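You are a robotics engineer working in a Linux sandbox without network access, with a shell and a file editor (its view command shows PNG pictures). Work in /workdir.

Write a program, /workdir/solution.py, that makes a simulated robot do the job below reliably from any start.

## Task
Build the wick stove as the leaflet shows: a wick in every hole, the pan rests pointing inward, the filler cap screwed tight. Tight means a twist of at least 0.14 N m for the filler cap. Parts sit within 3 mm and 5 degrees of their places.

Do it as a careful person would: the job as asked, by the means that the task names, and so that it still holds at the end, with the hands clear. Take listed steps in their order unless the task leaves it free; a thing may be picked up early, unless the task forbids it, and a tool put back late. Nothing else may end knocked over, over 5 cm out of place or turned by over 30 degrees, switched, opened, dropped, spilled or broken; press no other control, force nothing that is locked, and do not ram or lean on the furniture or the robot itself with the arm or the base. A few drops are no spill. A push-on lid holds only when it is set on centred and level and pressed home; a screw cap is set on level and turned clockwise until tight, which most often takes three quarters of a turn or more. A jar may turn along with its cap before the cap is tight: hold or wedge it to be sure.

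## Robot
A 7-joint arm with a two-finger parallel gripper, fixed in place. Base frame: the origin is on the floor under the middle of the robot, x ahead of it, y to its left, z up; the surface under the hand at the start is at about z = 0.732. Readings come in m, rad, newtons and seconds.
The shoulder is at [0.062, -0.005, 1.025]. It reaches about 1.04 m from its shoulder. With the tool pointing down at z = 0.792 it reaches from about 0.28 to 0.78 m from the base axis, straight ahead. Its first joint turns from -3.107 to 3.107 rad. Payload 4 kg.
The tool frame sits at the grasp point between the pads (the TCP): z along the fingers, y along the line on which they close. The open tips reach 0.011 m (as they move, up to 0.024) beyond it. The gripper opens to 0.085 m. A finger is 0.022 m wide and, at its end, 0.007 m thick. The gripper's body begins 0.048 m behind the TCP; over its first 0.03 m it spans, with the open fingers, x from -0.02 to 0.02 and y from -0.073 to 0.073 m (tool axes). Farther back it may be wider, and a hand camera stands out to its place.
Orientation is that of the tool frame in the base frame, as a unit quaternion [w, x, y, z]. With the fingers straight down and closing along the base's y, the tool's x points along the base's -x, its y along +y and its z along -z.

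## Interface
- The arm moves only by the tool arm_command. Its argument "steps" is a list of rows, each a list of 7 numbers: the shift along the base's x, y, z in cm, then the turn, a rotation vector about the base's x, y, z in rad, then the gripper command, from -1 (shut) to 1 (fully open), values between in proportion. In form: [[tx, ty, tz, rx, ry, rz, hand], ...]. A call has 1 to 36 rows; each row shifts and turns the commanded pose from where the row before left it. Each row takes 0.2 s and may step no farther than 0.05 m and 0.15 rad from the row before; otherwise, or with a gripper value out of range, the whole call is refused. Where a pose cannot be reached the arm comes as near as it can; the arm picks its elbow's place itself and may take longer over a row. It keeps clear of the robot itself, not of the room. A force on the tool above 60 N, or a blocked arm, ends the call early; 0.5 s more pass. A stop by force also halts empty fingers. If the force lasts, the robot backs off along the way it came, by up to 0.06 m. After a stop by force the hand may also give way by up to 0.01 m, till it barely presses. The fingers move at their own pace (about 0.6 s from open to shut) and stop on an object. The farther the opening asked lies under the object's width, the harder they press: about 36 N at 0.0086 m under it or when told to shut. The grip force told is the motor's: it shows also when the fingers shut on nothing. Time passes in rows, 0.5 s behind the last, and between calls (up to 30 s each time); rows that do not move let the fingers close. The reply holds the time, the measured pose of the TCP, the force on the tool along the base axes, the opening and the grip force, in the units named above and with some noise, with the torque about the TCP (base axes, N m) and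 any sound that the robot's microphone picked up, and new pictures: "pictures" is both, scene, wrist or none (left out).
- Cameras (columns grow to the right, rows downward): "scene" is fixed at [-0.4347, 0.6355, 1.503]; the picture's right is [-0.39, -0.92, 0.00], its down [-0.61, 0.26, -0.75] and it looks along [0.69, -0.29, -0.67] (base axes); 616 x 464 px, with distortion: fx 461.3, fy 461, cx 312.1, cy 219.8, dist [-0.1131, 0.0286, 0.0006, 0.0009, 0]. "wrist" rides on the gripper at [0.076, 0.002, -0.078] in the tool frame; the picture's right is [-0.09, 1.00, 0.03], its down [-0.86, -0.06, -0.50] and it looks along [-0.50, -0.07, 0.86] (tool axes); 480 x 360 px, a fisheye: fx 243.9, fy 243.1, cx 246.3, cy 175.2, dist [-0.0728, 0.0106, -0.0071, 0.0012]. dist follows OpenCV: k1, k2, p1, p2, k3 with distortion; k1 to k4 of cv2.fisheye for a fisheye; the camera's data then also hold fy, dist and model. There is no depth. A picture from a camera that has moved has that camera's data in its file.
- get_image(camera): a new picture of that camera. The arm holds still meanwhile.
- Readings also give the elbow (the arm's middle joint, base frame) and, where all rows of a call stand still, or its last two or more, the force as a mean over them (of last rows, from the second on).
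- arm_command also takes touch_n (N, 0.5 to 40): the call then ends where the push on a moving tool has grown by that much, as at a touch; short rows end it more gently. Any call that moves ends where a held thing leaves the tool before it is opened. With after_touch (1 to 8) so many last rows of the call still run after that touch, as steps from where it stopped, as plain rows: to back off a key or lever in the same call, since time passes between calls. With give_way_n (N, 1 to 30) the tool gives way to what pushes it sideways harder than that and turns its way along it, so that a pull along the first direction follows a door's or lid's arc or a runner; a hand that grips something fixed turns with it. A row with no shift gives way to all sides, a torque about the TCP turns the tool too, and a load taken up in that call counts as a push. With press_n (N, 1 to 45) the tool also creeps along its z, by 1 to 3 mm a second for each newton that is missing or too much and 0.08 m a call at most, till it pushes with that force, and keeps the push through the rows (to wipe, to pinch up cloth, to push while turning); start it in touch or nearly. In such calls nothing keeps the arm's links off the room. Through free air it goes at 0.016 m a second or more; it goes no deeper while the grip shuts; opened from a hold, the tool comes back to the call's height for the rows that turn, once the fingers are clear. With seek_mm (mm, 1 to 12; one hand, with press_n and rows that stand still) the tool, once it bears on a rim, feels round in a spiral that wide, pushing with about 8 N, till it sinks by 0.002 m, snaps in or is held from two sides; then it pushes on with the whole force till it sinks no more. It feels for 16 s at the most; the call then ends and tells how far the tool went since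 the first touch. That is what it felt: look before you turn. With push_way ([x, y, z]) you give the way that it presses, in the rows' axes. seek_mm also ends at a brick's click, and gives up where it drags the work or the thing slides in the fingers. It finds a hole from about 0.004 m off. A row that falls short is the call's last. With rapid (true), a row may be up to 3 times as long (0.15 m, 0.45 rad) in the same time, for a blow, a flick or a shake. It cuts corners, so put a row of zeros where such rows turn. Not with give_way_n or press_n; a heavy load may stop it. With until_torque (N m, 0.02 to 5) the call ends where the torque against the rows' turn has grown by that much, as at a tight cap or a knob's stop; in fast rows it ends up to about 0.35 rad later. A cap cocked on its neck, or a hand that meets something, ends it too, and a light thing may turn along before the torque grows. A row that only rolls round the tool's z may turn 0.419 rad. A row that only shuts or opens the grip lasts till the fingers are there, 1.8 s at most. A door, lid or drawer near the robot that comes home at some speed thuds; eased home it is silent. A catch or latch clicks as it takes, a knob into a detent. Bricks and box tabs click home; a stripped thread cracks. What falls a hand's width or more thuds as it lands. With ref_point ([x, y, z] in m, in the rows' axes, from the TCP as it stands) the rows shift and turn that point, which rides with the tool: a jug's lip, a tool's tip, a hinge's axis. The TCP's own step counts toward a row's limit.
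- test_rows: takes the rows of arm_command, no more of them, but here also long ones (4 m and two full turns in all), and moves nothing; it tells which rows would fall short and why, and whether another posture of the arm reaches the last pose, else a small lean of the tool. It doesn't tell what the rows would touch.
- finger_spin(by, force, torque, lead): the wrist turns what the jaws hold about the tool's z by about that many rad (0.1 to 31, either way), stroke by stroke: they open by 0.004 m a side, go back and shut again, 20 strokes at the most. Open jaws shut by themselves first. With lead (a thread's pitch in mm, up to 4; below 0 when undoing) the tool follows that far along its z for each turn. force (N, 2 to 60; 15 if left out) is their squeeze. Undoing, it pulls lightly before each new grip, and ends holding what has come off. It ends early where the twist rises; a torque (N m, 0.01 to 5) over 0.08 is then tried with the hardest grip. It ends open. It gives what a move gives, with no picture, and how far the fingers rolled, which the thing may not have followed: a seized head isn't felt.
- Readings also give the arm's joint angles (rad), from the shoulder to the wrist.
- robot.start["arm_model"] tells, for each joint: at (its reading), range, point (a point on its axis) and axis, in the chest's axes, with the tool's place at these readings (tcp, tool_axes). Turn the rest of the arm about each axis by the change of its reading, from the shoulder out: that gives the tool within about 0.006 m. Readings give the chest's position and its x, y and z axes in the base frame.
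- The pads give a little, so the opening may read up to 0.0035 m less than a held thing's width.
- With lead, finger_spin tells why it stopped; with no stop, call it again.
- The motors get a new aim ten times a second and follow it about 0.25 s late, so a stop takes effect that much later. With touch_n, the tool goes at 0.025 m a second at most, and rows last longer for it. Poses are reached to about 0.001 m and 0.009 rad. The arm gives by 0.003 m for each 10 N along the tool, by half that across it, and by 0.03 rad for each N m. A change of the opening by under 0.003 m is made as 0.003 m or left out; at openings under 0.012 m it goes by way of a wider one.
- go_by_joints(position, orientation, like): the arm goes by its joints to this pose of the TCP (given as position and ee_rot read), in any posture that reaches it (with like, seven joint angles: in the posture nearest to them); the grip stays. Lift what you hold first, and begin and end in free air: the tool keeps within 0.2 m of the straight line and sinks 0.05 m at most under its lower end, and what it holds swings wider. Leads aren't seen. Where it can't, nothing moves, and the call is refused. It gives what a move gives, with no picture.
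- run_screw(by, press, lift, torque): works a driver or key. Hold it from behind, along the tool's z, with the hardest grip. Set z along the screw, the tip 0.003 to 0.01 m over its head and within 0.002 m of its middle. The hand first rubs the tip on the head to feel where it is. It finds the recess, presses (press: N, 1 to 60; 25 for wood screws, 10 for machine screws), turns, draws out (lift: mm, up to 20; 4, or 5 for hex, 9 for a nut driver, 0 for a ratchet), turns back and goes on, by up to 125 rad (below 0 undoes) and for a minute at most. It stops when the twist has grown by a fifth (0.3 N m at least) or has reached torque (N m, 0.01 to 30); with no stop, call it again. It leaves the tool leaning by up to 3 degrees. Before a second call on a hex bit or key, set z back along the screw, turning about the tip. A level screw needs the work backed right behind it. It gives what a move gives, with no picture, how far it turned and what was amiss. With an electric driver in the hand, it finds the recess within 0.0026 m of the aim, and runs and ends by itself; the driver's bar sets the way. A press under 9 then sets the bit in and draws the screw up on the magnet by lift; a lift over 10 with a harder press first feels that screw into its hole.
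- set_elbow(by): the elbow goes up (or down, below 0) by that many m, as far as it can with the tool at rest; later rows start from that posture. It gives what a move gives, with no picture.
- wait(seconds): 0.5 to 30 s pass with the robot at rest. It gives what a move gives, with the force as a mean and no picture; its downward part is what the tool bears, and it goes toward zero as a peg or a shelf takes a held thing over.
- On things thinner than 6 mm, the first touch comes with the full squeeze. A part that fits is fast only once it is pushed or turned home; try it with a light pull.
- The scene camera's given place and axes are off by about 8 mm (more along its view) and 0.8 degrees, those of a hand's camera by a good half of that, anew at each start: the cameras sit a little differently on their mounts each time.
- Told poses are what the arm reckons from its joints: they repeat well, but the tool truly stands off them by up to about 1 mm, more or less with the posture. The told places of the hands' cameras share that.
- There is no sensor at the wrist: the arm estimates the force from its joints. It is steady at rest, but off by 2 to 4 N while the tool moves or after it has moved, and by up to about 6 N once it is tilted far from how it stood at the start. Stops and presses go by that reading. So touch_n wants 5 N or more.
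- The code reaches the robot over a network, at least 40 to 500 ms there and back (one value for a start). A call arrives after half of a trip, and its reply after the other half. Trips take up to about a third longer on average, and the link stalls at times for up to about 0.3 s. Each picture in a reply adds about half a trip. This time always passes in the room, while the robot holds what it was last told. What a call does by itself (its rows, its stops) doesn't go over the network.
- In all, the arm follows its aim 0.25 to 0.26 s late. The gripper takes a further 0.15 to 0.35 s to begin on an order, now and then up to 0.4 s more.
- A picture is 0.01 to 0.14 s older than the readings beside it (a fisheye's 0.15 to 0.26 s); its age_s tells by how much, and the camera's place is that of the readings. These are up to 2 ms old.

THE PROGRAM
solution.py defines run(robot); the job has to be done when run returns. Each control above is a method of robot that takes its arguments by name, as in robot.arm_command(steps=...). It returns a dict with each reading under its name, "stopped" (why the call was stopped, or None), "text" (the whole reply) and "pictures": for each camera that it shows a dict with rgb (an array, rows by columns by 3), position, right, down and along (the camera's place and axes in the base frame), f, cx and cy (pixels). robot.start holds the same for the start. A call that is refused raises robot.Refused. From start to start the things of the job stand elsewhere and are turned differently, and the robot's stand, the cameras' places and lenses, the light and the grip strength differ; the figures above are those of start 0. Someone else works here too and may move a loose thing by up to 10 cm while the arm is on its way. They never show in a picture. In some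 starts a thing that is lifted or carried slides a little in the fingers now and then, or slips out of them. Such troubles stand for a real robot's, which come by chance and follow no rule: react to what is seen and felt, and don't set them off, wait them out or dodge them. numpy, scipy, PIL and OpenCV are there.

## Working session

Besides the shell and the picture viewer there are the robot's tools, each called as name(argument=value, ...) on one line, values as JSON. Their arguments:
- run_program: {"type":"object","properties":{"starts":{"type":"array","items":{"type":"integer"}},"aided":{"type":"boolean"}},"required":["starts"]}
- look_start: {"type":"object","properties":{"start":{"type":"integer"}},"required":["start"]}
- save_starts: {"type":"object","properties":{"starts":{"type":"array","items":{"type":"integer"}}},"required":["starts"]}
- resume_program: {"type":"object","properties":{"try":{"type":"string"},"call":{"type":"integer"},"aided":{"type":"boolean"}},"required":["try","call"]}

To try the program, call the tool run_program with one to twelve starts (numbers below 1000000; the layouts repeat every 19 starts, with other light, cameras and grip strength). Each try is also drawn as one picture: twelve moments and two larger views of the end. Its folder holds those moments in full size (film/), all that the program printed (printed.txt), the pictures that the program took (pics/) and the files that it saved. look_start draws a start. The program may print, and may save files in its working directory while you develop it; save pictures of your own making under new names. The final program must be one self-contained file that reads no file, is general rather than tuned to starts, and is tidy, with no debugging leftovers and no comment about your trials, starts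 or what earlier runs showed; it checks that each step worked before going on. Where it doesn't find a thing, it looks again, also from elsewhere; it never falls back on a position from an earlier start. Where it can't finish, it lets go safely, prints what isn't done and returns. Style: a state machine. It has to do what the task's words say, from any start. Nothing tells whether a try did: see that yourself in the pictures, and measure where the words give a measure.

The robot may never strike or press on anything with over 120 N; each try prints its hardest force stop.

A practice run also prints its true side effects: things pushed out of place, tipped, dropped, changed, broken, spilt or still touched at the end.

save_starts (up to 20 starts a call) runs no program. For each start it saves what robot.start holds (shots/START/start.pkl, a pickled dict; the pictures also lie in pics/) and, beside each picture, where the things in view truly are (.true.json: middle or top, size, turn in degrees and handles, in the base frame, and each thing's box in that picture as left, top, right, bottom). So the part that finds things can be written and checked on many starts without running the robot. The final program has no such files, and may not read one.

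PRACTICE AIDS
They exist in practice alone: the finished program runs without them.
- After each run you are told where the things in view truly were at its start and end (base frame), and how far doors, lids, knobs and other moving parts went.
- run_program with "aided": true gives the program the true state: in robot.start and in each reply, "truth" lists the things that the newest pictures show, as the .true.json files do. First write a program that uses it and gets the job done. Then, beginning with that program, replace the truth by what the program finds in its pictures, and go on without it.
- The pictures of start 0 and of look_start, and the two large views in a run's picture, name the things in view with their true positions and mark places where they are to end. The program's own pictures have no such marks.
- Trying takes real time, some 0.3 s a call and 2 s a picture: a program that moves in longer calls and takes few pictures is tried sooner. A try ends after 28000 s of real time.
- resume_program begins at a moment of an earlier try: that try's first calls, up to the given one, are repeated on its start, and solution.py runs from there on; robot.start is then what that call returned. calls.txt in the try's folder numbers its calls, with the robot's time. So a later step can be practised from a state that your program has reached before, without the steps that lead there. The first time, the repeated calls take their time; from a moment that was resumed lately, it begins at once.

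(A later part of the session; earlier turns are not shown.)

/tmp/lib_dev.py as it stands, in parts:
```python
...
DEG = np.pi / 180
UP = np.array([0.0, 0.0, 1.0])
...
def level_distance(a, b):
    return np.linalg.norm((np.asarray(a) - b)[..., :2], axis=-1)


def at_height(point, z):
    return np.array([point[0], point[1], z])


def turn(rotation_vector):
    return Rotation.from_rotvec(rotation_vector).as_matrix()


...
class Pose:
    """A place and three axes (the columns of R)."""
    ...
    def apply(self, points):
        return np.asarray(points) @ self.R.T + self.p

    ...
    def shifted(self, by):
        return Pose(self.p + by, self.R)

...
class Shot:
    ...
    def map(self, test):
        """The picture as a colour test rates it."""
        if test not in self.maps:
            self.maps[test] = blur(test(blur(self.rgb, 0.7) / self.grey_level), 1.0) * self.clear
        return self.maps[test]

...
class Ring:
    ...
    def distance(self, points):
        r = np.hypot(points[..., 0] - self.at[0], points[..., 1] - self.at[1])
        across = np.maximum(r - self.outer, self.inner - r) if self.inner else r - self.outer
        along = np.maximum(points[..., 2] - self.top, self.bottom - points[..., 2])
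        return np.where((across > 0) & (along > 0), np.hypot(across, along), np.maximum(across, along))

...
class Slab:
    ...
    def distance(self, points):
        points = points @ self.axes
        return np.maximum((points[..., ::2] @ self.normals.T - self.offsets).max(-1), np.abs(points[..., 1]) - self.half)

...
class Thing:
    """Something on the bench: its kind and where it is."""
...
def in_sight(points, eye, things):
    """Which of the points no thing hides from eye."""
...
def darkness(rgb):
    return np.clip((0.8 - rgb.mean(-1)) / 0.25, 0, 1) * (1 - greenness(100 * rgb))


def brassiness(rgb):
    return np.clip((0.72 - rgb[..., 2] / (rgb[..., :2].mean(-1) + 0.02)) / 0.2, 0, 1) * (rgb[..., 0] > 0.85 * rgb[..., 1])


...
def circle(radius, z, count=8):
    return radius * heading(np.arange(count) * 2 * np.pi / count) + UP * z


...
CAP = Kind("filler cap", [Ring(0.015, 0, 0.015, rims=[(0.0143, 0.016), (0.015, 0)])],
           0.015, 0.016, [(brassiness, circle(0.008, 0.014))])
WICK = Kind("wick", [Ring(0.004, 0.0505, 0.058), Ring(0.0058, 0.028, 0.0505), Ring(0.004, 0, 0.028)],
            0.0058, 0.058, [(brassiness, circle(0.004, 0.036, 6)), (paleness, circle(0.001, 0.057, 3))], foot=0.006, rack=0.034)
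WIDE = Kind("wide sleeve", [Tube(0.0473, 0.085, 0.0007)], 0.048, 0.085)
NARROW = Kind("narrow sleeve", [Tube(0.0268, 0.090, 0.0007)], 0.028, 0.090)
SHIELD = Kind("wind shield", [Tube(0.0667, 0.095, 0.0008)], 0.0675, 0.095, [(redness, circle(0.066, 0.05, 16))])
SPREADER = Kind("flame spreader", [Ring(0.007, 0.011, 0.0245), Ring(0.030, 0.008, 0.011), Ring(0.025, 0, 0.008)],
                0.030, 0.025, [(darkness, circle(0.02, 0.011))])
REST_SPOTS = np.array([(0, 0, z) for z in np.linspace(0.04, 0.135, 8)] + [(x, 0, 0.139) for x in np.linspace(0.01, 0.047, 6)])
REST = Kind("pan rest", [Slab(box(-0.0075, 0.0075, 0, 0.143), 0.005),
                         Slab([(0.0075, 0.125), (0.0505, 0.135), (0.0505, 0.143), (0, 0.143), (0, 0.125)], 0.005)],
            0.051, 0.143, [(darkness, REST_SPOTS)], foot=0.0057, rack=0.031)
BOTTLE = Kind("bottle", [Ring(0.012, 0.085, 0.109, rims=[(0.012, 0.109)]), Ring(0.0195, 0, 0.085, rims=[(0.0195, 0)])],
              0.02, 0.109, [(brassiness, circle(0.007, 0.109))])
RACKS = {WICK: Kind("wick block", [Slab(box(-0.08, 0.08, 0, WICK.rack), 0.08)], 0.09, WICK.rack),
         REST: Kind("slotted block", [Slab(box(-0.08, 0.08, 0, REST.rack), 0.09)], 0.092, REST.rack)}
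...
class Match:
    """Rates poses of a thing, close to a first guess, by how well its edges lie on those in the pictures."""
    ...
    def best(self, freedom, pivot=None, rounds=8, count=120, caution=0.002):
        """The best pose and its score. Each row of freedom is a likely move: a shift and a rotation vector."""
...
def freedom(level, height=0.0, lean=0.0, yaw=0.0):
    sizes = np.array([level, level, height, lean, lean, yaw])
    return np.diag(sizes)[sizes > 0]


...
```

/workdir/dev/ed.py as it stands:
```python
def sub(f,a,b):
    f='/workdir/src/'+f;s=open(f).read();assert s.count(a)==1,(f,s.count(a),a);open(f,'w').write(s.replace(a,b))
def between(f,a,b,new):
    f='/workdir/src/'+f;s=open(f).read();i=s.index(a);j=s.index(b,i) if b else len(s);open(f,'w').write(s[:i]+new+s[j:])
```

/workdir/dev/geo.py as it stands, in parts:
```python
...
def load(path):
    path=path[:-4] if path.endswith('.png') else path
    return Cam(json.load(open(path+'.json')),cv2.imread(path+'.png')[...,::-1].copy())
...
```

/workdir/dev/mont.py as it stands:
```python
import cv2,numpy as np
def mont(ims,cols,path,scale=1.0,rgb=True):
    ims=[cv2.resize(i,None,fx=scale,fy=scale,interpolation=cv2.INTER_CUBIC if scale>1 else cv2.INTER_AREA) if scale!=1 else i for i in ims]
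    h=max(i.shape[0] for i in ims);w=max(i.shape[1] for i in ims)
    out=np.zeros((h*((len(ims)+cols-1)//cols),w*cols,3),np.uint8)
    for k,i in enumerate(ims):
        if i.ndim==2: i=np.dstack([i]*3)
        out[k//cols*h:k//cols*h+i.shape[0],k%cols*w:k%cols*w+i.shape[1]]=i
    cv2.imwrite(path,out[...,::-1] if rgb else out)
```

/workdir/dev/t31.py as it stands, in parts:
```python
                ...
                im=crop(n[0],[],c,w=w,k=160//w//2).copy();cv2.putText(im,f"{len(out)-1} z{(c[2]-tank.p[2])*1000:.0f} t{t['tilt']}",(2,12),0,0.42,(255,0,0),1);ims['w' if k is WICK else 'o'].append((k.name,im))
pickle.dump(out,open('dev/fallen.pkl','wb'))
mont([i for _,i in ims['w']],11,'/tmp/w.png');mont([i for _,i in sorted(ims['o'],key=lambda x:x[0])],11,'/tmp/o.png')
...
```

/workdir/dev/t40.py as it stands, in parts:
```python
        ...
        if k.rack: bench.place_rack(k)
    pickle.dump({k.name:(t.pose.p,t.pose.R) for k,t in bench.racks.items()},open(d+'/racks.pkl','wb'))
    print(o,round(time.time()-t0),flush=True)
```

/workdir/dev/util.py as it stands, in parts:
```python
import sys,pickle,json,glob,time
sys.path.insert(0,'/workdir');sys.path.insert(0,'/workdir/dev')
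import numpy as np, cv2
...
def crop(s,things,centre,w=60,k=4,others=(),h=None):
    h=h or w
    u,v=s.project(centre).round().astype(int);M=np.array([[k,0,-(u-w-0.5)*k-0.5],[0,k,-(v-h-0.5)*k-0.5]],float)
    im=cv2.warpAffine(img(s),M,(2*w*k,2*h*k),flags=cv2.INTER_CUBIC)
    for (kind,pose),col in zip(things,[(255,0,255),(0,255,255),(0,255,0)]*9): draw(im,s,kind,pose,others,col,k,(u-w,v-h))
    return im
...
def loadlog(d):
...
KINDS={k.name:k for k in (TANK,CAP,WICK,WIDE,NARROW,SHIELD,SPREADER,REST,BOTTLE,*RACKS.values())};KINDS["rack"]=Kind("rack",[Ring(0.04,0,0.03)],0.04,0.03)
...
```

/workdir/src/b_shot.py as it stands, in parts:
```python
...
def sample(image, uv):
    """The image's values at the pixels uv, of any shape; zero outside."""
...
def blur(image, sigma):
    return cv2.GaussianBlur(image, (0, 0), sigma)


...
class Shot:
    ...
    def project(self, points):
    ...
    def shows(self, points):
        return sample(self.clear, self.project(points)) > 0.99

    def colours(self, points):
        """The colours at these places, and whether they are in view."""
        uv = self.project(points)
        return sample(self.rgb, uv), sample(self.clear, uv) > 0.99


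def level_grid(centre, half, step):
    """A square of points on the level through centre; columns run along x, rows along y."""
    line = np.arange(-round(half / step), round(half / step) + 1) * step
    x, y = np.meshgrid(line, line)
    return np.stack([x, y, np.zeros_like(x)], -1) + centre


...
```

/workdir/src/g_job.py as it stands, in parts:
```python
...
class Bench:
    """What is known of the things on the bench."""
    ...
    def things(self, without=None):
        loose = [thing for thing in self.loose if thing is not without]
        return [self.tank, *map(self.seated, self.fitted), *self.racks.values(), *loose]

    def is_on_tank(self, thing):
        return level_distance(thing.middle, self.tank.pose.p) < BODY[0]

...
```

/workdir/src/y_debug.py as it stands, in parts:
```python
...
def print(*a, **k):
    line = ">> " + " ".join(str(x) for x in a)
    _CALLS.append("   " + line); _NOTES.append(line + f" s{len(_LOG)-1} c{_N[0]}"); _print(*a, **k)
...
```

```bash
cd /workdir && cat > src/d_find.py <<'E'
# ---------------------------------------------------------------- finding things

# The least rating at which a thing counts as found, the plainest things first
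LEAST_RATING = {SHIELD: 0.35, WIDE: 0.35, NARROW: 0.35, REST: 0.45, SPREADER: 0.41, BOTTLE: 0.30, CAP: 0.32, WICK: 0.24}


def slim(image, width):
    """The image without its patches that are wider than so many pixels."""
    return cv2.morphologyEx(image, cv2.MORPH_TOPHAT, np.ones((width, width), np.uint8))


def dark_strip(rgb):
    return np.clip(slim(-np.log(rgb.max(-1) + 0.04), 31) / 0.3 - 0.4, 0, 1) * darkness(rgb)


def brass_spot(rgb):
    return np.clip(slim(np.log((rgb[..., 0] + 0.03) / (rgb[..., 2] + 0.03)), 17) / 0.25, 0, 1) * brassiness(rgb)


def whiteness(rgb):
    return np.clip((rgb.min(-1) - 0.35) / 0.25, 0, 1) * np.clip((rgb.min(-1) / (rgb.max(-1) + 0.02) - 0.72) / 0.2, 0, 1)


# What gives a part away in any attitude: pairs of a test on the picture and spots inside the part that should pass it
MARKS = {WICK: [(brass_spot, UP * np.linspace(0.032, 0.047, 4)[:, None]),
                (whiteness, UP * np.array([0.003, 0.009, 0.016, 0.023, 0.055])[:, None])],
         CAP: [(brassiness, circle(0.012, 0.008))],
         SPREADER: [(darkness, np.vstack([circle(0.027, 0.0095, 12), UP * 0.021]))],
         REST: [(dark_strip, np.vstack([UP * np.linspace(0.004, 0.027, 3)[:, None], REST_SPOTS]))]}


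class Vote(Match):
    """Rates poses of a part, far from the first guess too, by how well its marks lie on those in the pictures."""

    def __init__(self, kind, pose, shots):
        self.kind, self.pose, self.shots = kind, pose, shots

    def rate(self, shifts, spins, pivot):
        total = np.ones((len(self.shots), len(spins)))
        for test, spots in MARKS[self.kind]:
            moved = (self.pose.apply(spots) - pivot) @ spins.transpose(0, 2, 1) + (pivot + shifts)[:, None]
            total *= [sample(shot.map(test), shot.project(moved)).mean(-1) for shot in self.shots]
        return total.sum(0) / (len(total) + 0.5)


def tint_of(kind, pose, shots):
    """A factor on a thing's rating, from 0.6 to 1: how well its colours agree with its kind."""
    def agreement(test, spots):
        values = [test(rgb / shot.grey_level)[seen] for shot in shots for rgb, seen in [shot.colours(pose.apply(spots))]]
        return np.concatenate(values + [[0.5]]).mean()
    return 0.6 + 0.4 * min((agreement(*tint) for tint in kind.tints), default=1.0)


def peaks(score, count, apart):
    """The indices of the highest values that lie at least so many cells apart."""
    score, found = score.astype(np.float32), []
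    for _ in range(count):
        found.append(np.unravel_index(score.argmax(), score.shape))
        cv2.circle(score, (int(found[-1][1]), int(found[-1][0])), int(apart), -9.0, -1)
    return found


def best_of(rated, count=None):
    return sorted(rated, key=lambda pair: -pair[0])[:count]


def lying_poses(kind, step):
    """The ways in which a part may lie on its side over the origin, at turns a step apart."""
    sides, lift = ([(90, 0, 0), (-90, 0, 0)], 0.0025) if kind is REST else ([(0, -90, 0)], kind.radius)
    axes = [turn(UP * yaw) @ turn(np.array(side) * DEG) for side in sides for yaw in np.arange(0, 2 * np.pi, step)]
    return [Pose(UP * lift - R[:, 2] * kind.height / 2, R) for R in axes]


def nearest_shots(shots, point, count):
    near = [shot for shot in shots if level_distance(shot.camera.p, point) < 0.38 and shot.shows(point)]
    return sorted(near, key=lambda shot: level_distance(shot.tool.p, point))[:count]


def scan(kind, poses, shots, centre, half, floor, count):
    """Slides each of the poses over the level through centre, tile by tile, and keeps the best fits."""
    step = 0.002 if len(poses) == 1 else 0.003
    shifts, guesses = level_grid(np.zeros(3), 0.04, step), []
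    for tile in level_grid(centre, half, 0.08).reshape(-1, 3):
        near = nearest_shots(shots, tile, 3 if len(poses) == 1 else 2)
        for pose in poses if near else []:
            match = Match(kind, pose.shifted(tile), near, floor=floor, most=40)
            scores = match.rate(shifts.reshape(-1, 3), np.eye(3)[None], tile).reshape(shifts.shape[:2]) * match.trust
            guesses += [(scores[i], match.pose.shifted(shifts[i])) for i in peaks(scores, 1 + 6 // len(poses), 0.01 / step)]
    return [pose for _, pose in best_of(guesses, count)]


def rest_guesses(shots, centre, half, count):
    """Poses at which a pan rest may stand: a thin, dark post with a dark arm at its top."""
    def votes(points):
        total = seen = 0
        for shot in shots:
            uv = shot.project(points)
            weight = sample(shot.clear, uv) * (level_distance(points, shot.camera.p) < 0.35)
            misses = ((1 - sample(shot.map(dark_strip), uv)) * weight).mean(-1)
            total, seen = total + weight.mean(-1) - 2 * misses, seen + weight.mean(-1)
        return total / (seen + 1)

    step = 0.003
    grid = level_grid(centre, half, step)
    posts = votes(grid[..., None, :] + UP * np.linspace(0.04, 0.135, 5)[:, None])
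    leaning = np.array([turn(UP * yaw) @ turn([0, 1.5 * DEG, 0]) for yaw in np.arange(0, 360, 5) * DEG])
    guesses = []
    for index in peaks(posts, count, 0.02 / step):
        feet = level_grid(grid[index], 0.008, 0.002).reshape(-1, 1, 1, 3)
        score = votes(feet + REST_SPOTS @ leaning.transpose(0, 2, 1))
        guesses += [Pose(feet[score[:, j].argmax(), 0, 0], leaning[j]) for _, j in peaks(score.max(0)[None], 3, 4)]
    return guesses


def marked_guesses(kind, shots, bench):
    """Poses, in any attitude and at any height, round the places where two pictures agree on a part's first mark."""
    test, spots = MARKS[kind][0]
    anchor, step = UP * spots[:, 2].mean(), 0.004
    grid = level_grid(bench.tank.pose.p, 0.6, step).reshape(-1, 3)
    places = []
    for height in np.arange(0.002, 0.21, step):
        points = grid + UP * height
        votes = np.sort([sample(shot.map(test), shot.project(points)) * (level_distance(points, shot.camera.p) < 0.38)
                         for shot in shots], 0)
        points, votes = points[votes[-2] > 0.3], votes[-4:, votes[-2] > 0.3].mean(0)
        room = bench.room(points)
        keep = (room > 0) & (room < 0.6 * kind.size + 0.005)
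        places += zip(votes[keep] - room[keep], points[keep])
    places = np.array([place for _, place in best_of(places)]).reshape(-1, 3)
    spins, guesses = Rotation.random(12000 if kind is REST else 1500, 0).as_matrix(), []
    while len(places) and len(guesses) < 300:
        place = places[0]
        places = places[np.linalg.norm(places - place, axis=1) > 0.007 + 0.15 * kind.size]
        near = [shot for shot in nearest_shots(shots, place, 5) if in_sight(place[None], shot.camera.p, bench.things())[0]]
        if near:
            scores = Vote(kind, Pose(place - anchor), near).rate(np.zeros((1, 3)), spins, place)
            for R in spins[np.argsort(-scores)[:2]]:
                vote = Vote(kind, Pose(place - R @ anchor, R), near)
                guesses.append(vote.best(freedom(0.003, 0.004, 0.1, 0.1), place, rounds=6)[::-1])
    return [pose for _, pose in best_of(guesses, 60)]


def refine(kind, guesses, shots, others, floor, stages):
    """Fits each guess to the edges in the pictures: (rating, thing), the best first, each thing once."""
    found = []
    for pose in guesses:
        for free in stages:
            middle = Thing(kind, pose).middle
            near = nearest_shots(shots, middle, 5)
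            match = Match(kind, pose, near, others, floor)
            pose, score = match.best(free, middle, rounds=6, count=32 * len(free))
        found.append((score * match.trust * tint_of(kind, pose, near), Thing(kind, pose)))
    kept = []
    for rating, thing in best_of(found):
        if all(level_distance(thing.middle, other.middle) > min(2 * kind.radius, 0.03) for _, other in kept):
            kept.append((rating, thing))
    return kept


def find(kind, shots, centre, half, count, others=()):
    """Things of this kind that stand on the level through centre and within half of it."""
    floor = centre[2] + kind.rack - 0.001
    if kind is REST:
        guesses, free = rest_guesses(shots, centre + UP * kind.foot, half, 24), freedom(0.0015, 0, 0.01, 0.05)
    else:
        guesses, free = scan(kind, [Pose(UP * kind.foot)], shots, centre, half, floor, 20 + 5 * count), freedom(0.0015)
    return refine(kind, guesses, shots, others, floor, [free])


def find_fallen(kind, shots, bench):
    """Parts of this kind that lie, lean or sit anyhow on the bench or on what stands there."""
    centre, floor = bench.tank.pose.p, bench.level - 0.002
    if kind in MARKS:
        guesses = marked_guesses(kind, shots, bench)
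    else:
        guesses = scan(kind, lying_poses(kind, 9 * DEG)[:20], shots, centre, 0.6, floor, 40)
        guesses += scan(kind, [Pose(UP * z) for z in np.arange(0.05, 0.11, 0.01)], shots, centre, 0.08, floor, 20)
    return refine(kind, guesses, shots, bench.things(), floor, [freedom(0.002, 0.003, 0.08, 0.06), freedom(0.001, 0.002, 0.04, 0.03)])
E
python3 - <<'E'
import sys;sys.path.insert(0,'/workdir/dev')
from ed import *
sub('g_job.py','''    def is_on_tank(self''','''    def room(self, points, without=None):
        """How far each point is from the bench and from the things on it."""
        return np.min([points[:, 2] - self.level] + [thing.distance(points) for thing in self.things(without)], 0)

    def is_on_tank(self''')
E
cat > dev/t41.py <<'E'
# the finder of fallen parts on the scatter runs
from util import *
import collections
F=pickle.load(open('dev/fallen.pkl','rb'));G=collections.defaultdict(list)
for i,(d,idx,n,t) in enumerate(F):
    if n.startswith(sys.argv[1]): G[d,tuple(idx),n].append((i,t))
part,parts=int(sys.argv[2]),2;ims=[]
for (d,idx,n),T in list(G.items())[part::parts]:
    L=loadlog(d);sh=[L[j] for j in idx];th=sh[-1].things;k=KINDS[n];t0=time.time()
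    bench=Bench(th[0].pose);bench.loose=[t for t in th[1:] if t.kind.name!='rack']
    bench.racks={KINDS[a]:Thing(RACKS[KINDS[a]],Pose(*p)) for a,p in pickle.load(open(d+'/racks.pkl','rb')).items()}
    R=find_fallen(k,sh,bench)
    R=[(r,t,bench.room(t.pose.apply(k.points)).min()) for r,t in R]
    R=[x for x in R if not any(u.kind is k and np.linalg.norm(u.middle-x[1].middle)<0.008 for u in bench.loose)]
    c=lambda t:t.pose.apply([0.0215*(k is REST),0,k.height/2]);o=d[14:];used=set()
    for i,t in T:
        e=[np.linalg.norm(c(x[1])-t['centre']) for x in R];j=int(np.argmin(e))
        if e[j]<0.012: used.add(j);o+=f" |{i}: #{j} {R[j][0]:.2f} e{e[j]*1000:.0f} t{R[j][1].pose.tilt/DEG-t['tilt']:.0f} g{R[j][2]*1000:.0f}"
        else: o+=f" |{i}: MISS"
    bad=[j for j in range(len(R)) if j not in used and -0.004<R[j][2]<0.008][:2]
    o+=" || "+" ".join(f"{R[j][0]:.2f}" for j in bad)
    for j in bad:
        s=nearest_shots(sh,R[j][1].middle,1)[0];w=40 if k is WICK else 80
        im=crop(s,[(k,R[j][1].pose)],R[j][1].middle,w=w,k=160//w).copy();cv2.putText(im,f"{d[14:]} {R[j][0]:.2f}",(2,22),0,0.8,(255,0,0),2);ims.append(cv2.resize(im,(200,200),interpolation=cv2.INTER_AREA))
    print(o,f"{time.time()-t0:.0f}s",flush=True)
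pickle.dump(ims,open(f'/tmp/ims{part}.pkl','wb'))
E
cat > dev/two.sh <<'E'
#!/bin/bash
# runs a dev script in two halves
cd /workdir; export OMP_NUM_THREADS=1 OPENBLAS_NUM_THREADS=1; rm -f /tmp/ims?.pkl
python3 "$@" 0 > /tmp/a.txt 2>&1 & python3 "$@" 1 > /tmp/b.txt 2>&1; wait; cat /tmp/a.txt /tmp/b.txt
[ -f /tmp/ims0.pkl ] && python3 -c "
import sys,pickle;sys.path.insert(0,'dev')
from mont import mont
mont(sum((pickle.load(open(f'/tmp/ims{i}.pkl','rb')) for i in (0,1)),[]),8,'/tmp/m.png')"
true
E
chmod +x dev/two.sh; dev/two.sh dev/t41.py wick
```

```text
0 |0: #2 0.28 e2 t1 g0 |1: #1 0.28 e2 t2 g0 |2: #0 0.32 e1 t4 g-1 || 0.14 0.09 14s
11 |19: #2 0.25 e2 t9 g-3 |20: #3 0.23 e8 t-25 g-11 |21: #3 0.23 e8 t-25 g-11 |22: #1 0.25 e1 t-2 g1 |23: MISS |24: #0 0.27 e0 t0 g1 || 0.10 0.09 13s
15 |41: #3 0.25 e2 t178 g-16 |42: #0 0.38 e1 t2 g-0 |43: #2 0.28 e2 t2 g-2 |44: #4 0.22 e1 t7 g-2 |45: #1 0.29 e0 t2 g-1 |46: #5 0.22 e7 t-14 g-12 || 0.11 0.10 13s
2 |64: #2 0.28 e2 t0 g1 |65: #1 0.30 e4 t16 g-8 |66: #3 0.22 e4 t-2 g-3 |67: #4 0.21 e6 t32 g-7 |68: #5 0.19 e2 t-5 g-2 |69: #0 0.33 e2 t1 g-7 || 0.14 0.14 12s
4 |86: #2 0.27 e1 t5 g-1 |87: #0 0.36 e1 t-1 g1 |88: #3 0.27 e1 t12 g-5 |89: #1 0.28 e2 t10 g-5 |90: #4 0.20 e2 t7 g-4 || 0.18 0.14 12s
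7 |106: #0 0.34 e1 t1 g-0 |107: #1 0.31 e1 t2 g-1 |108: MISS |109: MISS || 0.12 0.12 13s
1 |9: MISS |10: #1 0.31 e2 t-4 g0 |11: MISS |12: #2 0.28 e3 t3 g-3 |13: #0 0.31 e2 t-1 g-1 || 0.26 0.12 14s
12 |30: MISS |31: #1 0.34 e0 t1 g-1 |32: #0 0.34 e2 t0 g-1 |33: #2 0.26 e3 t-0 g0 || 0.17 15s
16 |53: #0 0.31 e1 t4 g-1 |54: #3 0.27 e3 t-6 g0 |55: #1 0.29 e2 t-1 g1 |56: #2 0.28 e2 t4 g0 |57: #4 0.27 e1 t6 g-1 || 0.12 0.10 13s
3 |76: #3 0.24 e4 t6 g3 |77: #0 0.35 e2 t2 g1 |78: #1 0.31 e2 t11 g-5 |79: #2 0.27 e3 t179 g-9 || 0.14 0.13 13s
5 |96: #0 0.36 e2 t2 g-1 |97: #1 0.28 e2 t1 g-0 |98: #2 0.28 e6 t-18 g-5 |99: #3 0.26 e4 t16 g-9 || 0.17 0.17 14s
9 |116: #0 0.31 e2 t-10 g-1 |117: MISS |118: MISS || 0.16 0.12 14s
```

```bash
cd /workdir && cat > /tmp/t.py <<'E'
import sys;sys.path.insert(0,'/workdir/dev')
from util import *
F=pickle.load(open('dev/fallen.pkl','rb'));ims=[]
for i in map(int,sys.argv[1:]):
    d,idx,n,t=F[i];L=loadlog(d)
    sh=[L[j] for j in idx];c=np.array(t['centre']);S=nearest_shots(sh,c,5);k=KINDS[n];w=40 if k is WICK else 80
    row=[]
    for s in S:
        row.append(crop(s,[],c,w=w,k=80//w))
        if k in MARKS:
            m=[s.map(x) for x,_ in MARKS[k]];s.rgb=np.dstack([m[0],m[0],m[-1]])*255
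        row.append(crop(s,[],c,w=w,k=80//w))
    ims+=row+[row[0]*0]*(10-len(row))
mont(ims,10,'/tmp/n.png')
E
python3 /tmp/t.py 9 108 109 118 99 23; cp /tmp/t.py dev/t42.py
```

```text
(no output)
```

View /tmp/n.png

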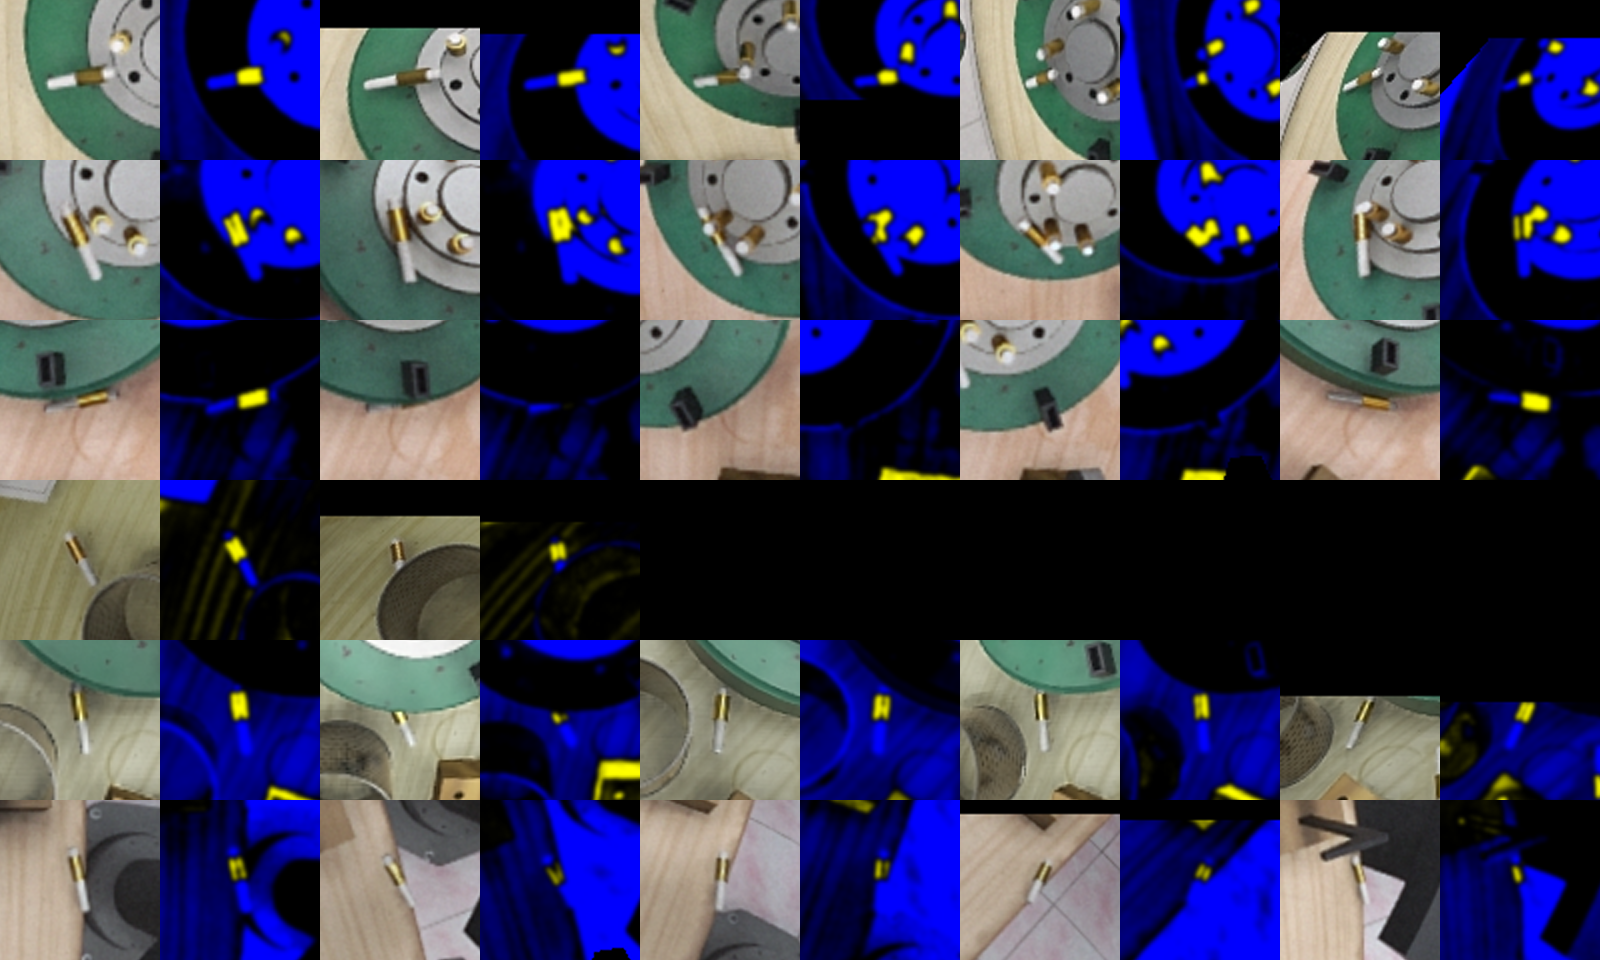

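```bash
cd /workdir && python3 - <<'E'
import sys;sys.path.insert(0,'/workdir/dev')
from ed import *
between('d_find.py','def marked_guesses','def refine','''def marked_places(kind, shots, bench, count):
    """Places, close above the bench or the things on it, where two pictures agree on a part's first mark."""
    step, test, rated = 0.004, MARKS[kind][0][0], []
    for height in np.arange(0.002, 0.21, step):
        points = level_grid(bench.tank.pose.p + UP * height, 0.6, step).reshape(-1, 3)
        votes = np.sort([sample(shot.map(test), shot.project(points)) * (level_distance(points, shot.camera.p) < 0.38)
                         for shot in shots], 0)
        points, votes = points[votes[-2] > 0.3], [0.1, 0.1, 0.4, 0.4] @ votes[-4:, votes[-2] > 0.3]
        room = bench.room(points)
        keep = (room > 0) & (room < 0.6 * kind.size + 0.005)
        rated += zip(votes[keep] - room[keep], points[keep])
    points, places = np.reshape([point for _, point in best_of(rated)], (-1, 3)), []
    while len(points) and len(places) < count:
        places.append(points[0])
        points = points[np.linalg.norm(points - points[0], axis=1) > 0.007 + 0.15 * kind.size]
    return places


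def marked_guesses(kind, shots, bench):
    """Poses, in any attitude and at any height, at which a part's marks lie on those in the pictures."""
    spots = np.vstack([spots for _, spots in MARKS[kind]])
    anchor = UP * MARKS[kind][0][1][:, 2].mean()
    spins, votes = Rotation.random(8000 if kind is REST else 1000, 0).as_matrix(), []
    swung = (spots - anchor) @ spins.transpose(0, 2, 1)
    for place in marked_places(kind, shots, bench, 500):
        near = [shot for shot in nearest_shots(shots, place, 5) if in_sight(place[None], shot.camera.p, bench.things())[0]]
        scores = Vote(kind, Pose(place - anchor), near).rate(np.zeros((1, 3)), spins, place)
        for _ in range(4):
            i = scores.argmax()
            votes.append((scores[i], Vote(kind, Pose(place - spins[i] @ anchor, spins[i]), near)))
            scores[np.linalg.norm(swung - swung[i], axis=-1).max(1) < 0.02] = 0
    fits = [vote.best(freedom(0.003, 0.004, 0.1, 0.1), vote.pose.apply(anchor), rounds=6) for _, vote in best_of(votes, 400)]
    return [pose for pose, _ in sorted(fits, key=lambda fit: -fit[1])[:120]]


''')
sub('d_find.py','''            total *= [sample(shot.map(test), shot.project(moved)).mean(-1) for shot in self.shots]
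''','''            for row, shot in zip(total, self.shots):
                row *= sample(shot.map(test), shot.project(moved)).mean(-1)
''')
sub('d_find.py','''    return np.clip((rgb.min(-1) - 0.35) / 0.25, 0, 1) * np.clip((rgb.min(-1) / (rgb.max(-1) + 0.02) - 0.72) / 0.2, 0, 1)
''','''    white = np.clip((rgb.min(-1) - 0.35) / 0.25, 0, 1) * np.clip((rgb.min(-1) / (rgb.max(-1) + 0.02) - 0.72) / 0.2, 0, 1)
    return np.clip(0.7 * white + 0.6 * slim(white, 13), 0, 1)
''')
E
dev/two.sh dev/t41.py wick;dev/two.sh dev/t41.py pan
```

```text
0 |0: #1 0.28 e3 t-2 g1 |1: #2 0.28 e2 t2 g1 |2: #0 0.32 e2 t2 g1 || 0.17 0.16 16s
11 |19: #3 0.24 e2 t4 g-1 |20: #2 0.24 e8 t-5 g0 |21: #2 0.24 e6 t-5 g0 |22: #1 0.25 e1 t-2 g1 |23: MISS |24: #0 0.27 e0 t0 g1 || 0.16 0.11 20s
15 |41: #4 0.25 e2 t178 g-15 |42: #0 0.38 e2 t1 g0 |43: #2 0.28 e1 t1 g-1 |44: #8 0.22 e2 t8 g-2 |45: #1 0.29 e0 t-0 g-0 |46: #10 0.22 e2 t14 g-12 || 0.18 0.17 19s
2 |64: #2 0.28 e1 t-1 g1 |65: #0 0.33 e4 t2 g-2 |66: #4 0.23 e5 t14 g-11 |67: #3 0.26 e5 t8 g-6 |68: #5 0.21 e1 t3 g-2 |69: #1 0.33 e1 t2 g-8 || 0.16 0.10 18s
4 |86: #3 0.28 e1 t-8 g-3 |87: #0 0.36 e1 t-1 g1 |88: #2 0.28 e4 t-21 g-12 |89: #1 0.28 e6 t-21 g-14 |90: #5 0.22 e7 t-25 g-17 || 0.20 0.19 18s
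7 |106: #0 0.35 e1 t2 g-1 |107: #2 0.31 e1 t0 g0 |108: #1 0.34 e1 t1 g-1 |109: #6 0.21 e4 t-3 g-5 || 0.22 0.22 22s
1 |9: #0 0.42 e2 t-2 g2 |10: #2 0.31 e2 t-3 g1 |11: MISS |12: #3 0.29 e4 t21 g-11 |13: #1 0.31 e2 t-1 g-1 || 0.28 0.20 21s
12 |30: MISS |31: #1 0.34 e1 t3 g-1 |32: #0 0.35 e2 t-0 g-2 |33: #2 0.26 e3 t1 g0 || 0.17 24s
16 |53: #0 0.31 e1 t5 g-1 |54: #4 0.27 e2 t-2 g1 |55: #1 0.30 e2 t-4 g1 |56: #2 0.28 e2 t3 g1 |57: #3 0.27 e2 t5 g-1 || 0.20 0.16 19s
3 |76: #5 0.24 e5 t10 g3 |77: #0 0.36 e2 t-1 g2 |78: #1 0.32 e2 t7 g-4 |79: #3 0.28 e2 t1 g-8 || 0.21 0.17 20s
5 |96: #0 0.36 e1 t3 g-0 |97: #2 0.28 e2 t2 g0 |98: #1 0.30 e2 t-1 g-0 |99: #3 0.25 e5 t16 g-9 || 0.18 0.18 21s
9 |116: #0 0.31 e2 t-9 g-0 |117: MISS |118: MISS || 0.20 24s
0 |6: MISS |7: #1 0.54 e3 t-1 g-2 |8: #0 0.61 e2 t-1 g-3 ||  50s
11 |27: MISS |28: #0 0.72 e8 t-4 g-10 |29: #1 0.61 e1 t2 g-7 || 0.21 0.20 46s
15 |50: MISS |51: MISS |52: MISS || 0.23 40s
2 |73: MISS |74: #1 0.56 e2 t2 g-4 |75: MISS || 0.22 0.17 47s
4 |93: #0 0.70 e3 t1 g-7 |94: MISS |95: MISS || 0.16 46s
7 |113: #1 0.62 e4 t-1 g-5 |114: MISS |115: #0 0.72 e3 t-1 g-3 || 0.27 0.25 46s
1 |16: #0 0.71 e6 t0 g-7 |17: MISS |18: #1 0.60 e2 t1 g-2 ||  50s
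12 |38: #0 0.57 e7 t-1 g-9 |39: #1 0.51 e9 t-2 g-17 |40: MISS || 0.33 51s
16 |61: MISS |62: MISS |63: #0 0.73 e4 t0 g-5 ||  47s
3 |83: MISS |84: MISS |85: MISS ||  44s
5 |103: MISS |104: MISS |105: MISS ||  46s
9 |121: MISS |122: #0 0.72 e3 t0 g-3 |123: MISS || 0.20 43s
```

```bash
cd /workdir && python3 dev/t42.py 6 51 75 17 40 84 121
```

```text
(no output)
```

View /tmp/n.png

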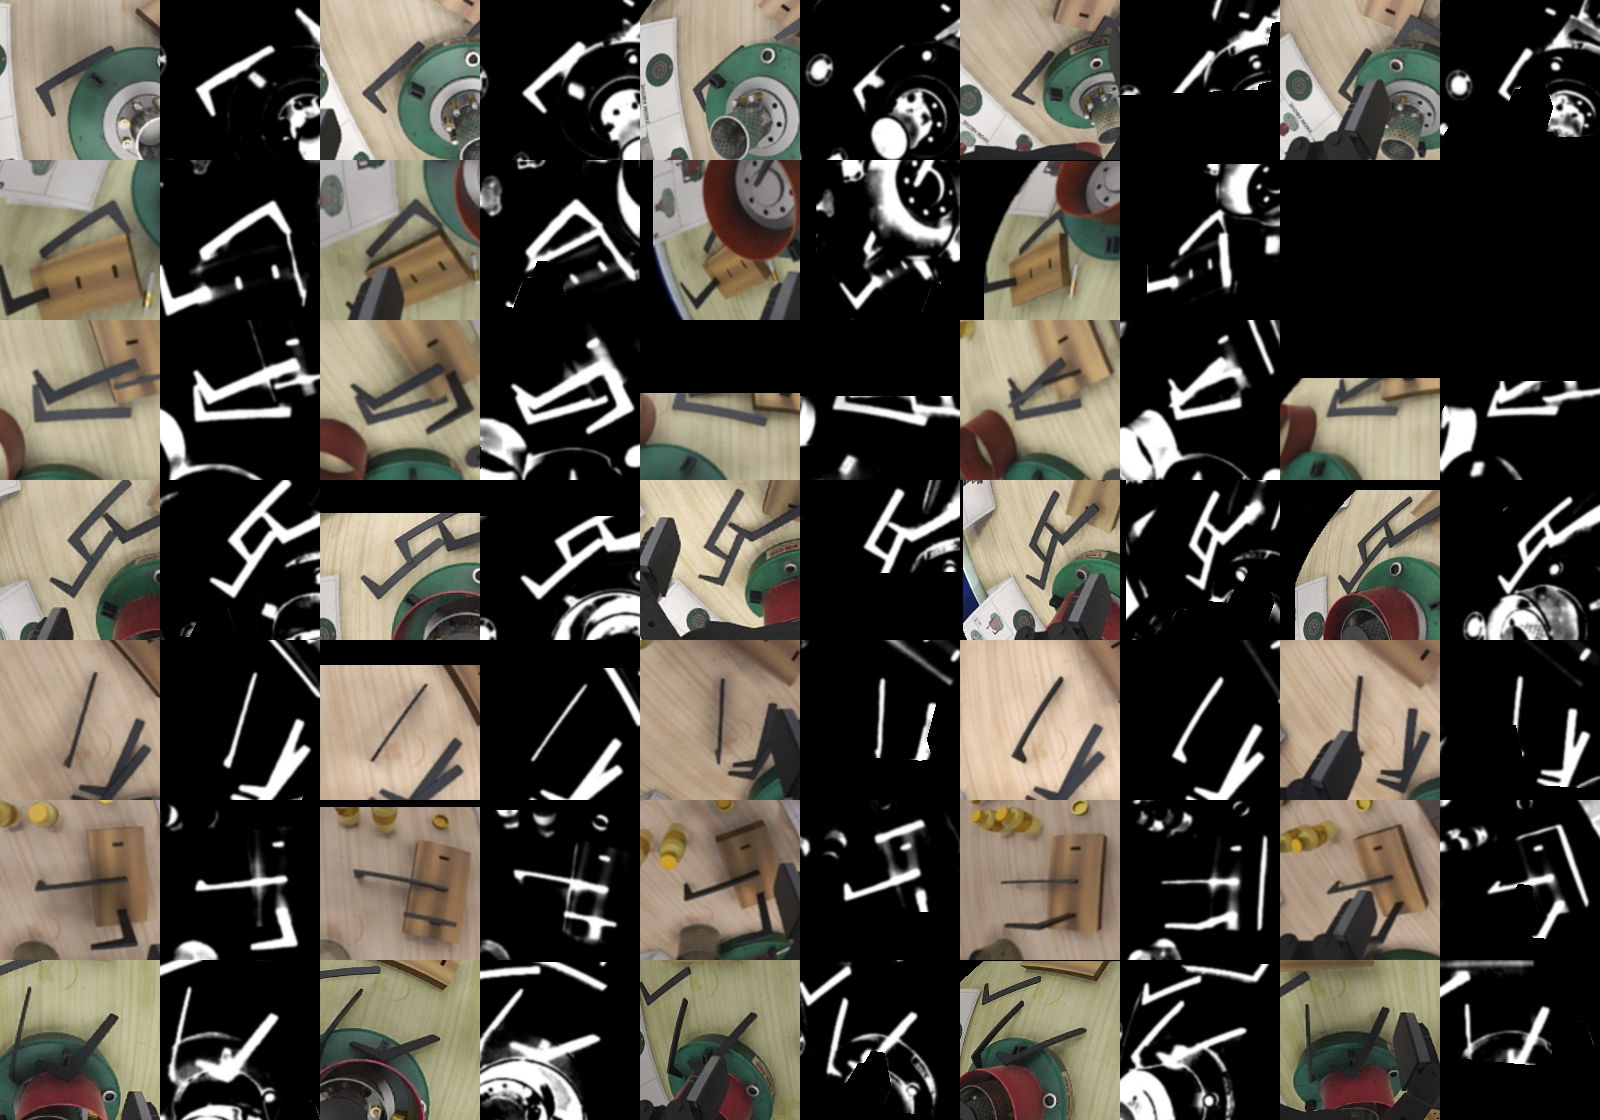

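```bash
cd /workdir && python3 - <<'E'
import sys;sys.path.insert(0,'/workdir/dev')
from ed import *
sub('d_find.py','''def brass_spot''','''def lone_strip(rgb):
    strip = dark_strip(rgb) * np.clip(6.5 - 5 * (rgb[..., 0] + 0.05) / (rgb[..., 2] + 0.05), 0, 1)
    return strip * np.clip(2.2 - 3 * blur(strip, 10), 0, 1)


def brass_spot''')
sub('d_find.py','REST: [(dark_strip,','REST: [(lone_strip,')
E
python3 dev/t42.py 6 51 75 17 40 84 121; dev/two.sh dev/t41.py pan
```

```text
0 |6: #0 0.68 e4 t1 g-7 |7: #3 0.54 e3 t-1 g-2 |8: #1 0.61 e2 t-1 g-4 ||  49s
11 |27: MISS |28: #0 0.71 e7 t-2 g-11 |29: #1 0.64 e1 t-0 g-2 || 0.40 54s
15 |50: MISS |51: #0 0.61 e8 t-2 g-13 |52: MISS || 0.48 0.35 34s
2 |73: MISS |74: #1 0.56 e2 t2 g-4 |75: #3 0.45 e6 t19 g-34 ||  37s
4 |93: #0 0.72 e4 t1 g-10 |94: #1 0.60 e1 t0 g0 |95: MISS ||  42s
7 |113: #1 0.62 e3 t-0 g-4 |114: MISS |115: #0 0.72 e3 t-1 g-3 || 0.36 0.34 51s
1 |16: MISS |17: #1 0.65 e2 t2 g-4 |18: #2 0.60 e2 t1 g-3 ||  52s
12 |38: #1 0.61 e2 t0 g2 |39: #0 0.69 e2 t5 g-13 |40: MISS || 0.33 39s
16 |61: MISS |62: MISS |63: #0 0.72 e4 t0 g-6 || 0.40 0.39 39s
3 |83: MISS |84: MISS |85: MISS ||  38s
5 |103: MISS |104: MISS |105: MISS || 0.32 0.22 52s
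9 |121: MISS |122: #0 0.73 e3 t0 g-3 |123: MISS || 0.38 0.32 50s
```

View /tmp/n.png

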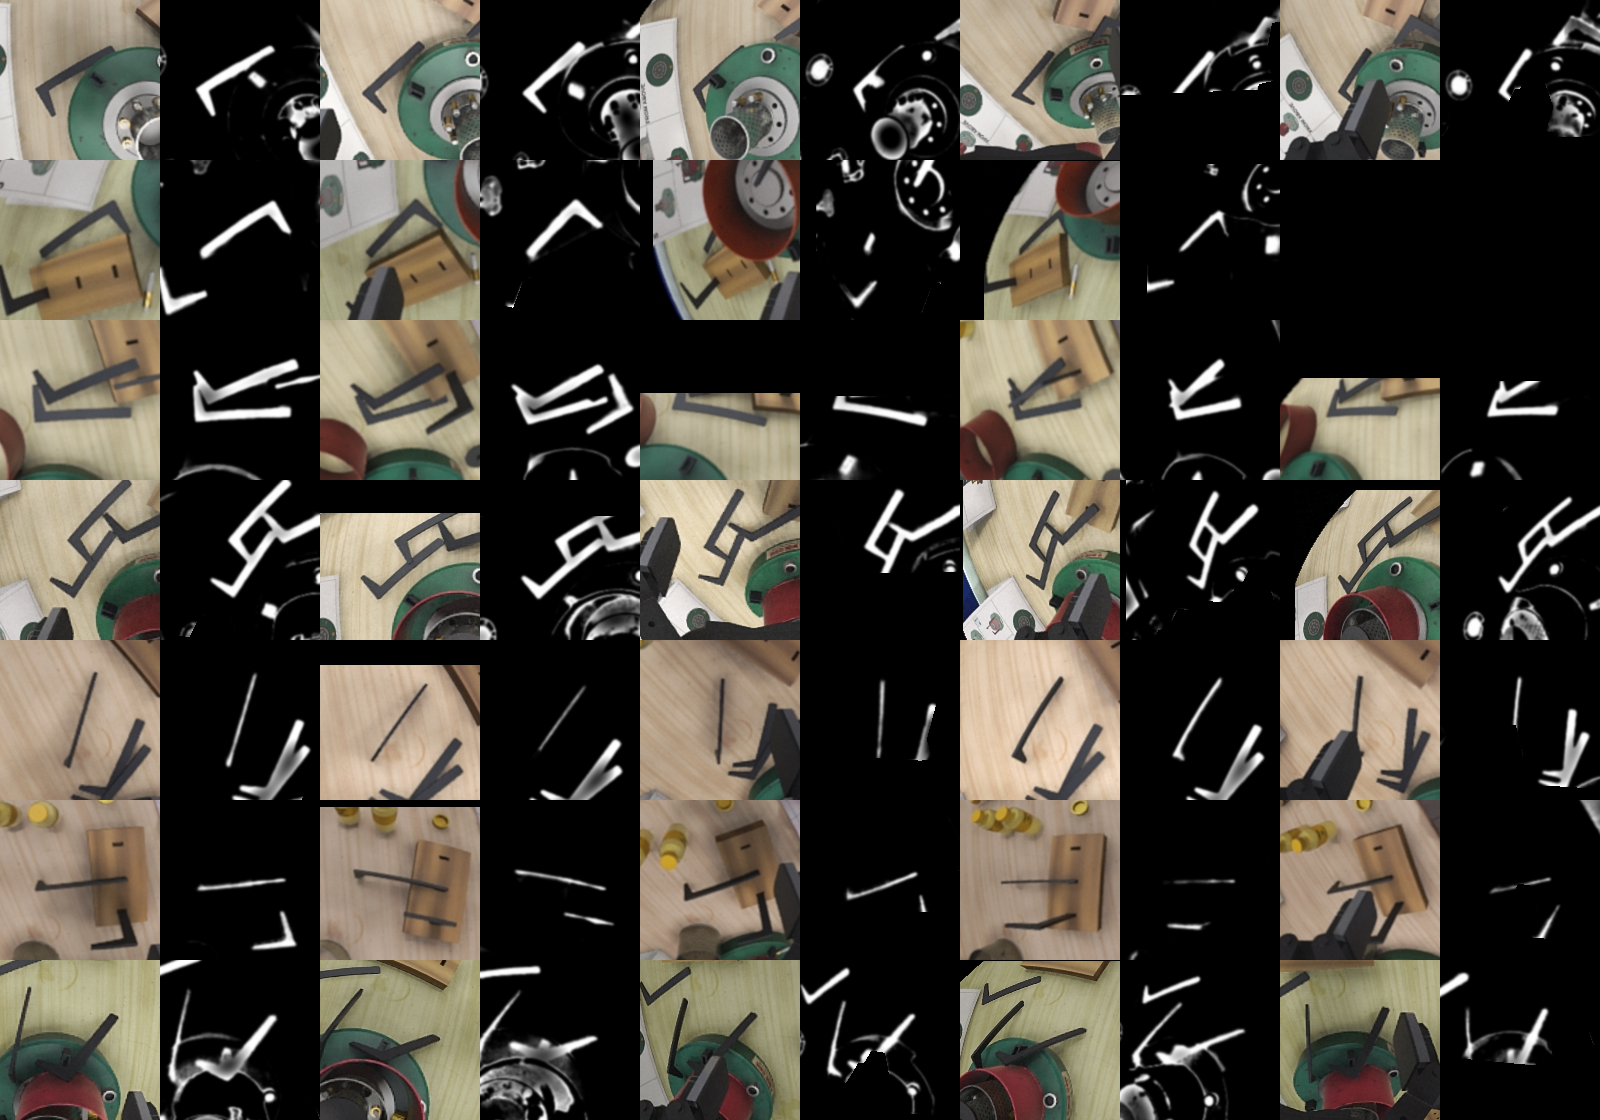

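```bash
cd /workdir && cat > /tmp/t.py <<'E'
import sys;sys.path.insert(0,'/workdir/dev')
from util import *
F=pickle.load(open('dev/fallen.pkl','rb'));ims=[]
for i in (63,115,122):
    d,idx,n,t=F[i];L=loadlog(d)
    sh=[L[j] for j in idx];c=np.array(t['centre']);S=nearest_shots(sh,c,5);k=KINDS[n];lev=sh[0].things[0].pose.p[2]
    G=[Pose(at_height(c,lev+0.0025)-p.R@[0.0215,0,0.0715],p.R) for p in lying_poses(k,0.05)]
    g=max(G,key=lambda g:Vote(k,g,S).rate(np.zeros((1,3)),np.eye(3)[None],c)[0])
    p,s1=Match(k,g,S).best(freedom(0.002,0,0,0.03),c,rounds=12)
    q,s2=Match(k,p,S).best(freedom(0.001,0.003,0.04,0.02),c,rounds=20,count=300)
    print(s1,s2,(p.apply([0.0215,0,0.0715])-c)*1000,(q.apply([[0,0,0],[0,0,0.143],[0.05,0,0.143]])[:,2]-lev)*1000)
    ims+=[crop(s,[(k,p)],c,w=60,k=4) for s in S[:4]]
mont(ims,4,'/tmp/n.png')
E
python3 /tmp/t.py
```

```text
0.7606548059134742 0.7790747501609746 [ 0.4104  0.7244 -0.2075] [1.0095 0.1473 0.9892]
0.7433844659799669 0.7532710420387447 [-0.5008 -1.4615 -0.0541] [1.1468 0.9781 2.3301]
0.7646423229315664 0.7866841465824372 [ 2.1732 -0.2251 -0.9114] [0.4555 0.5313 1.6793]
```

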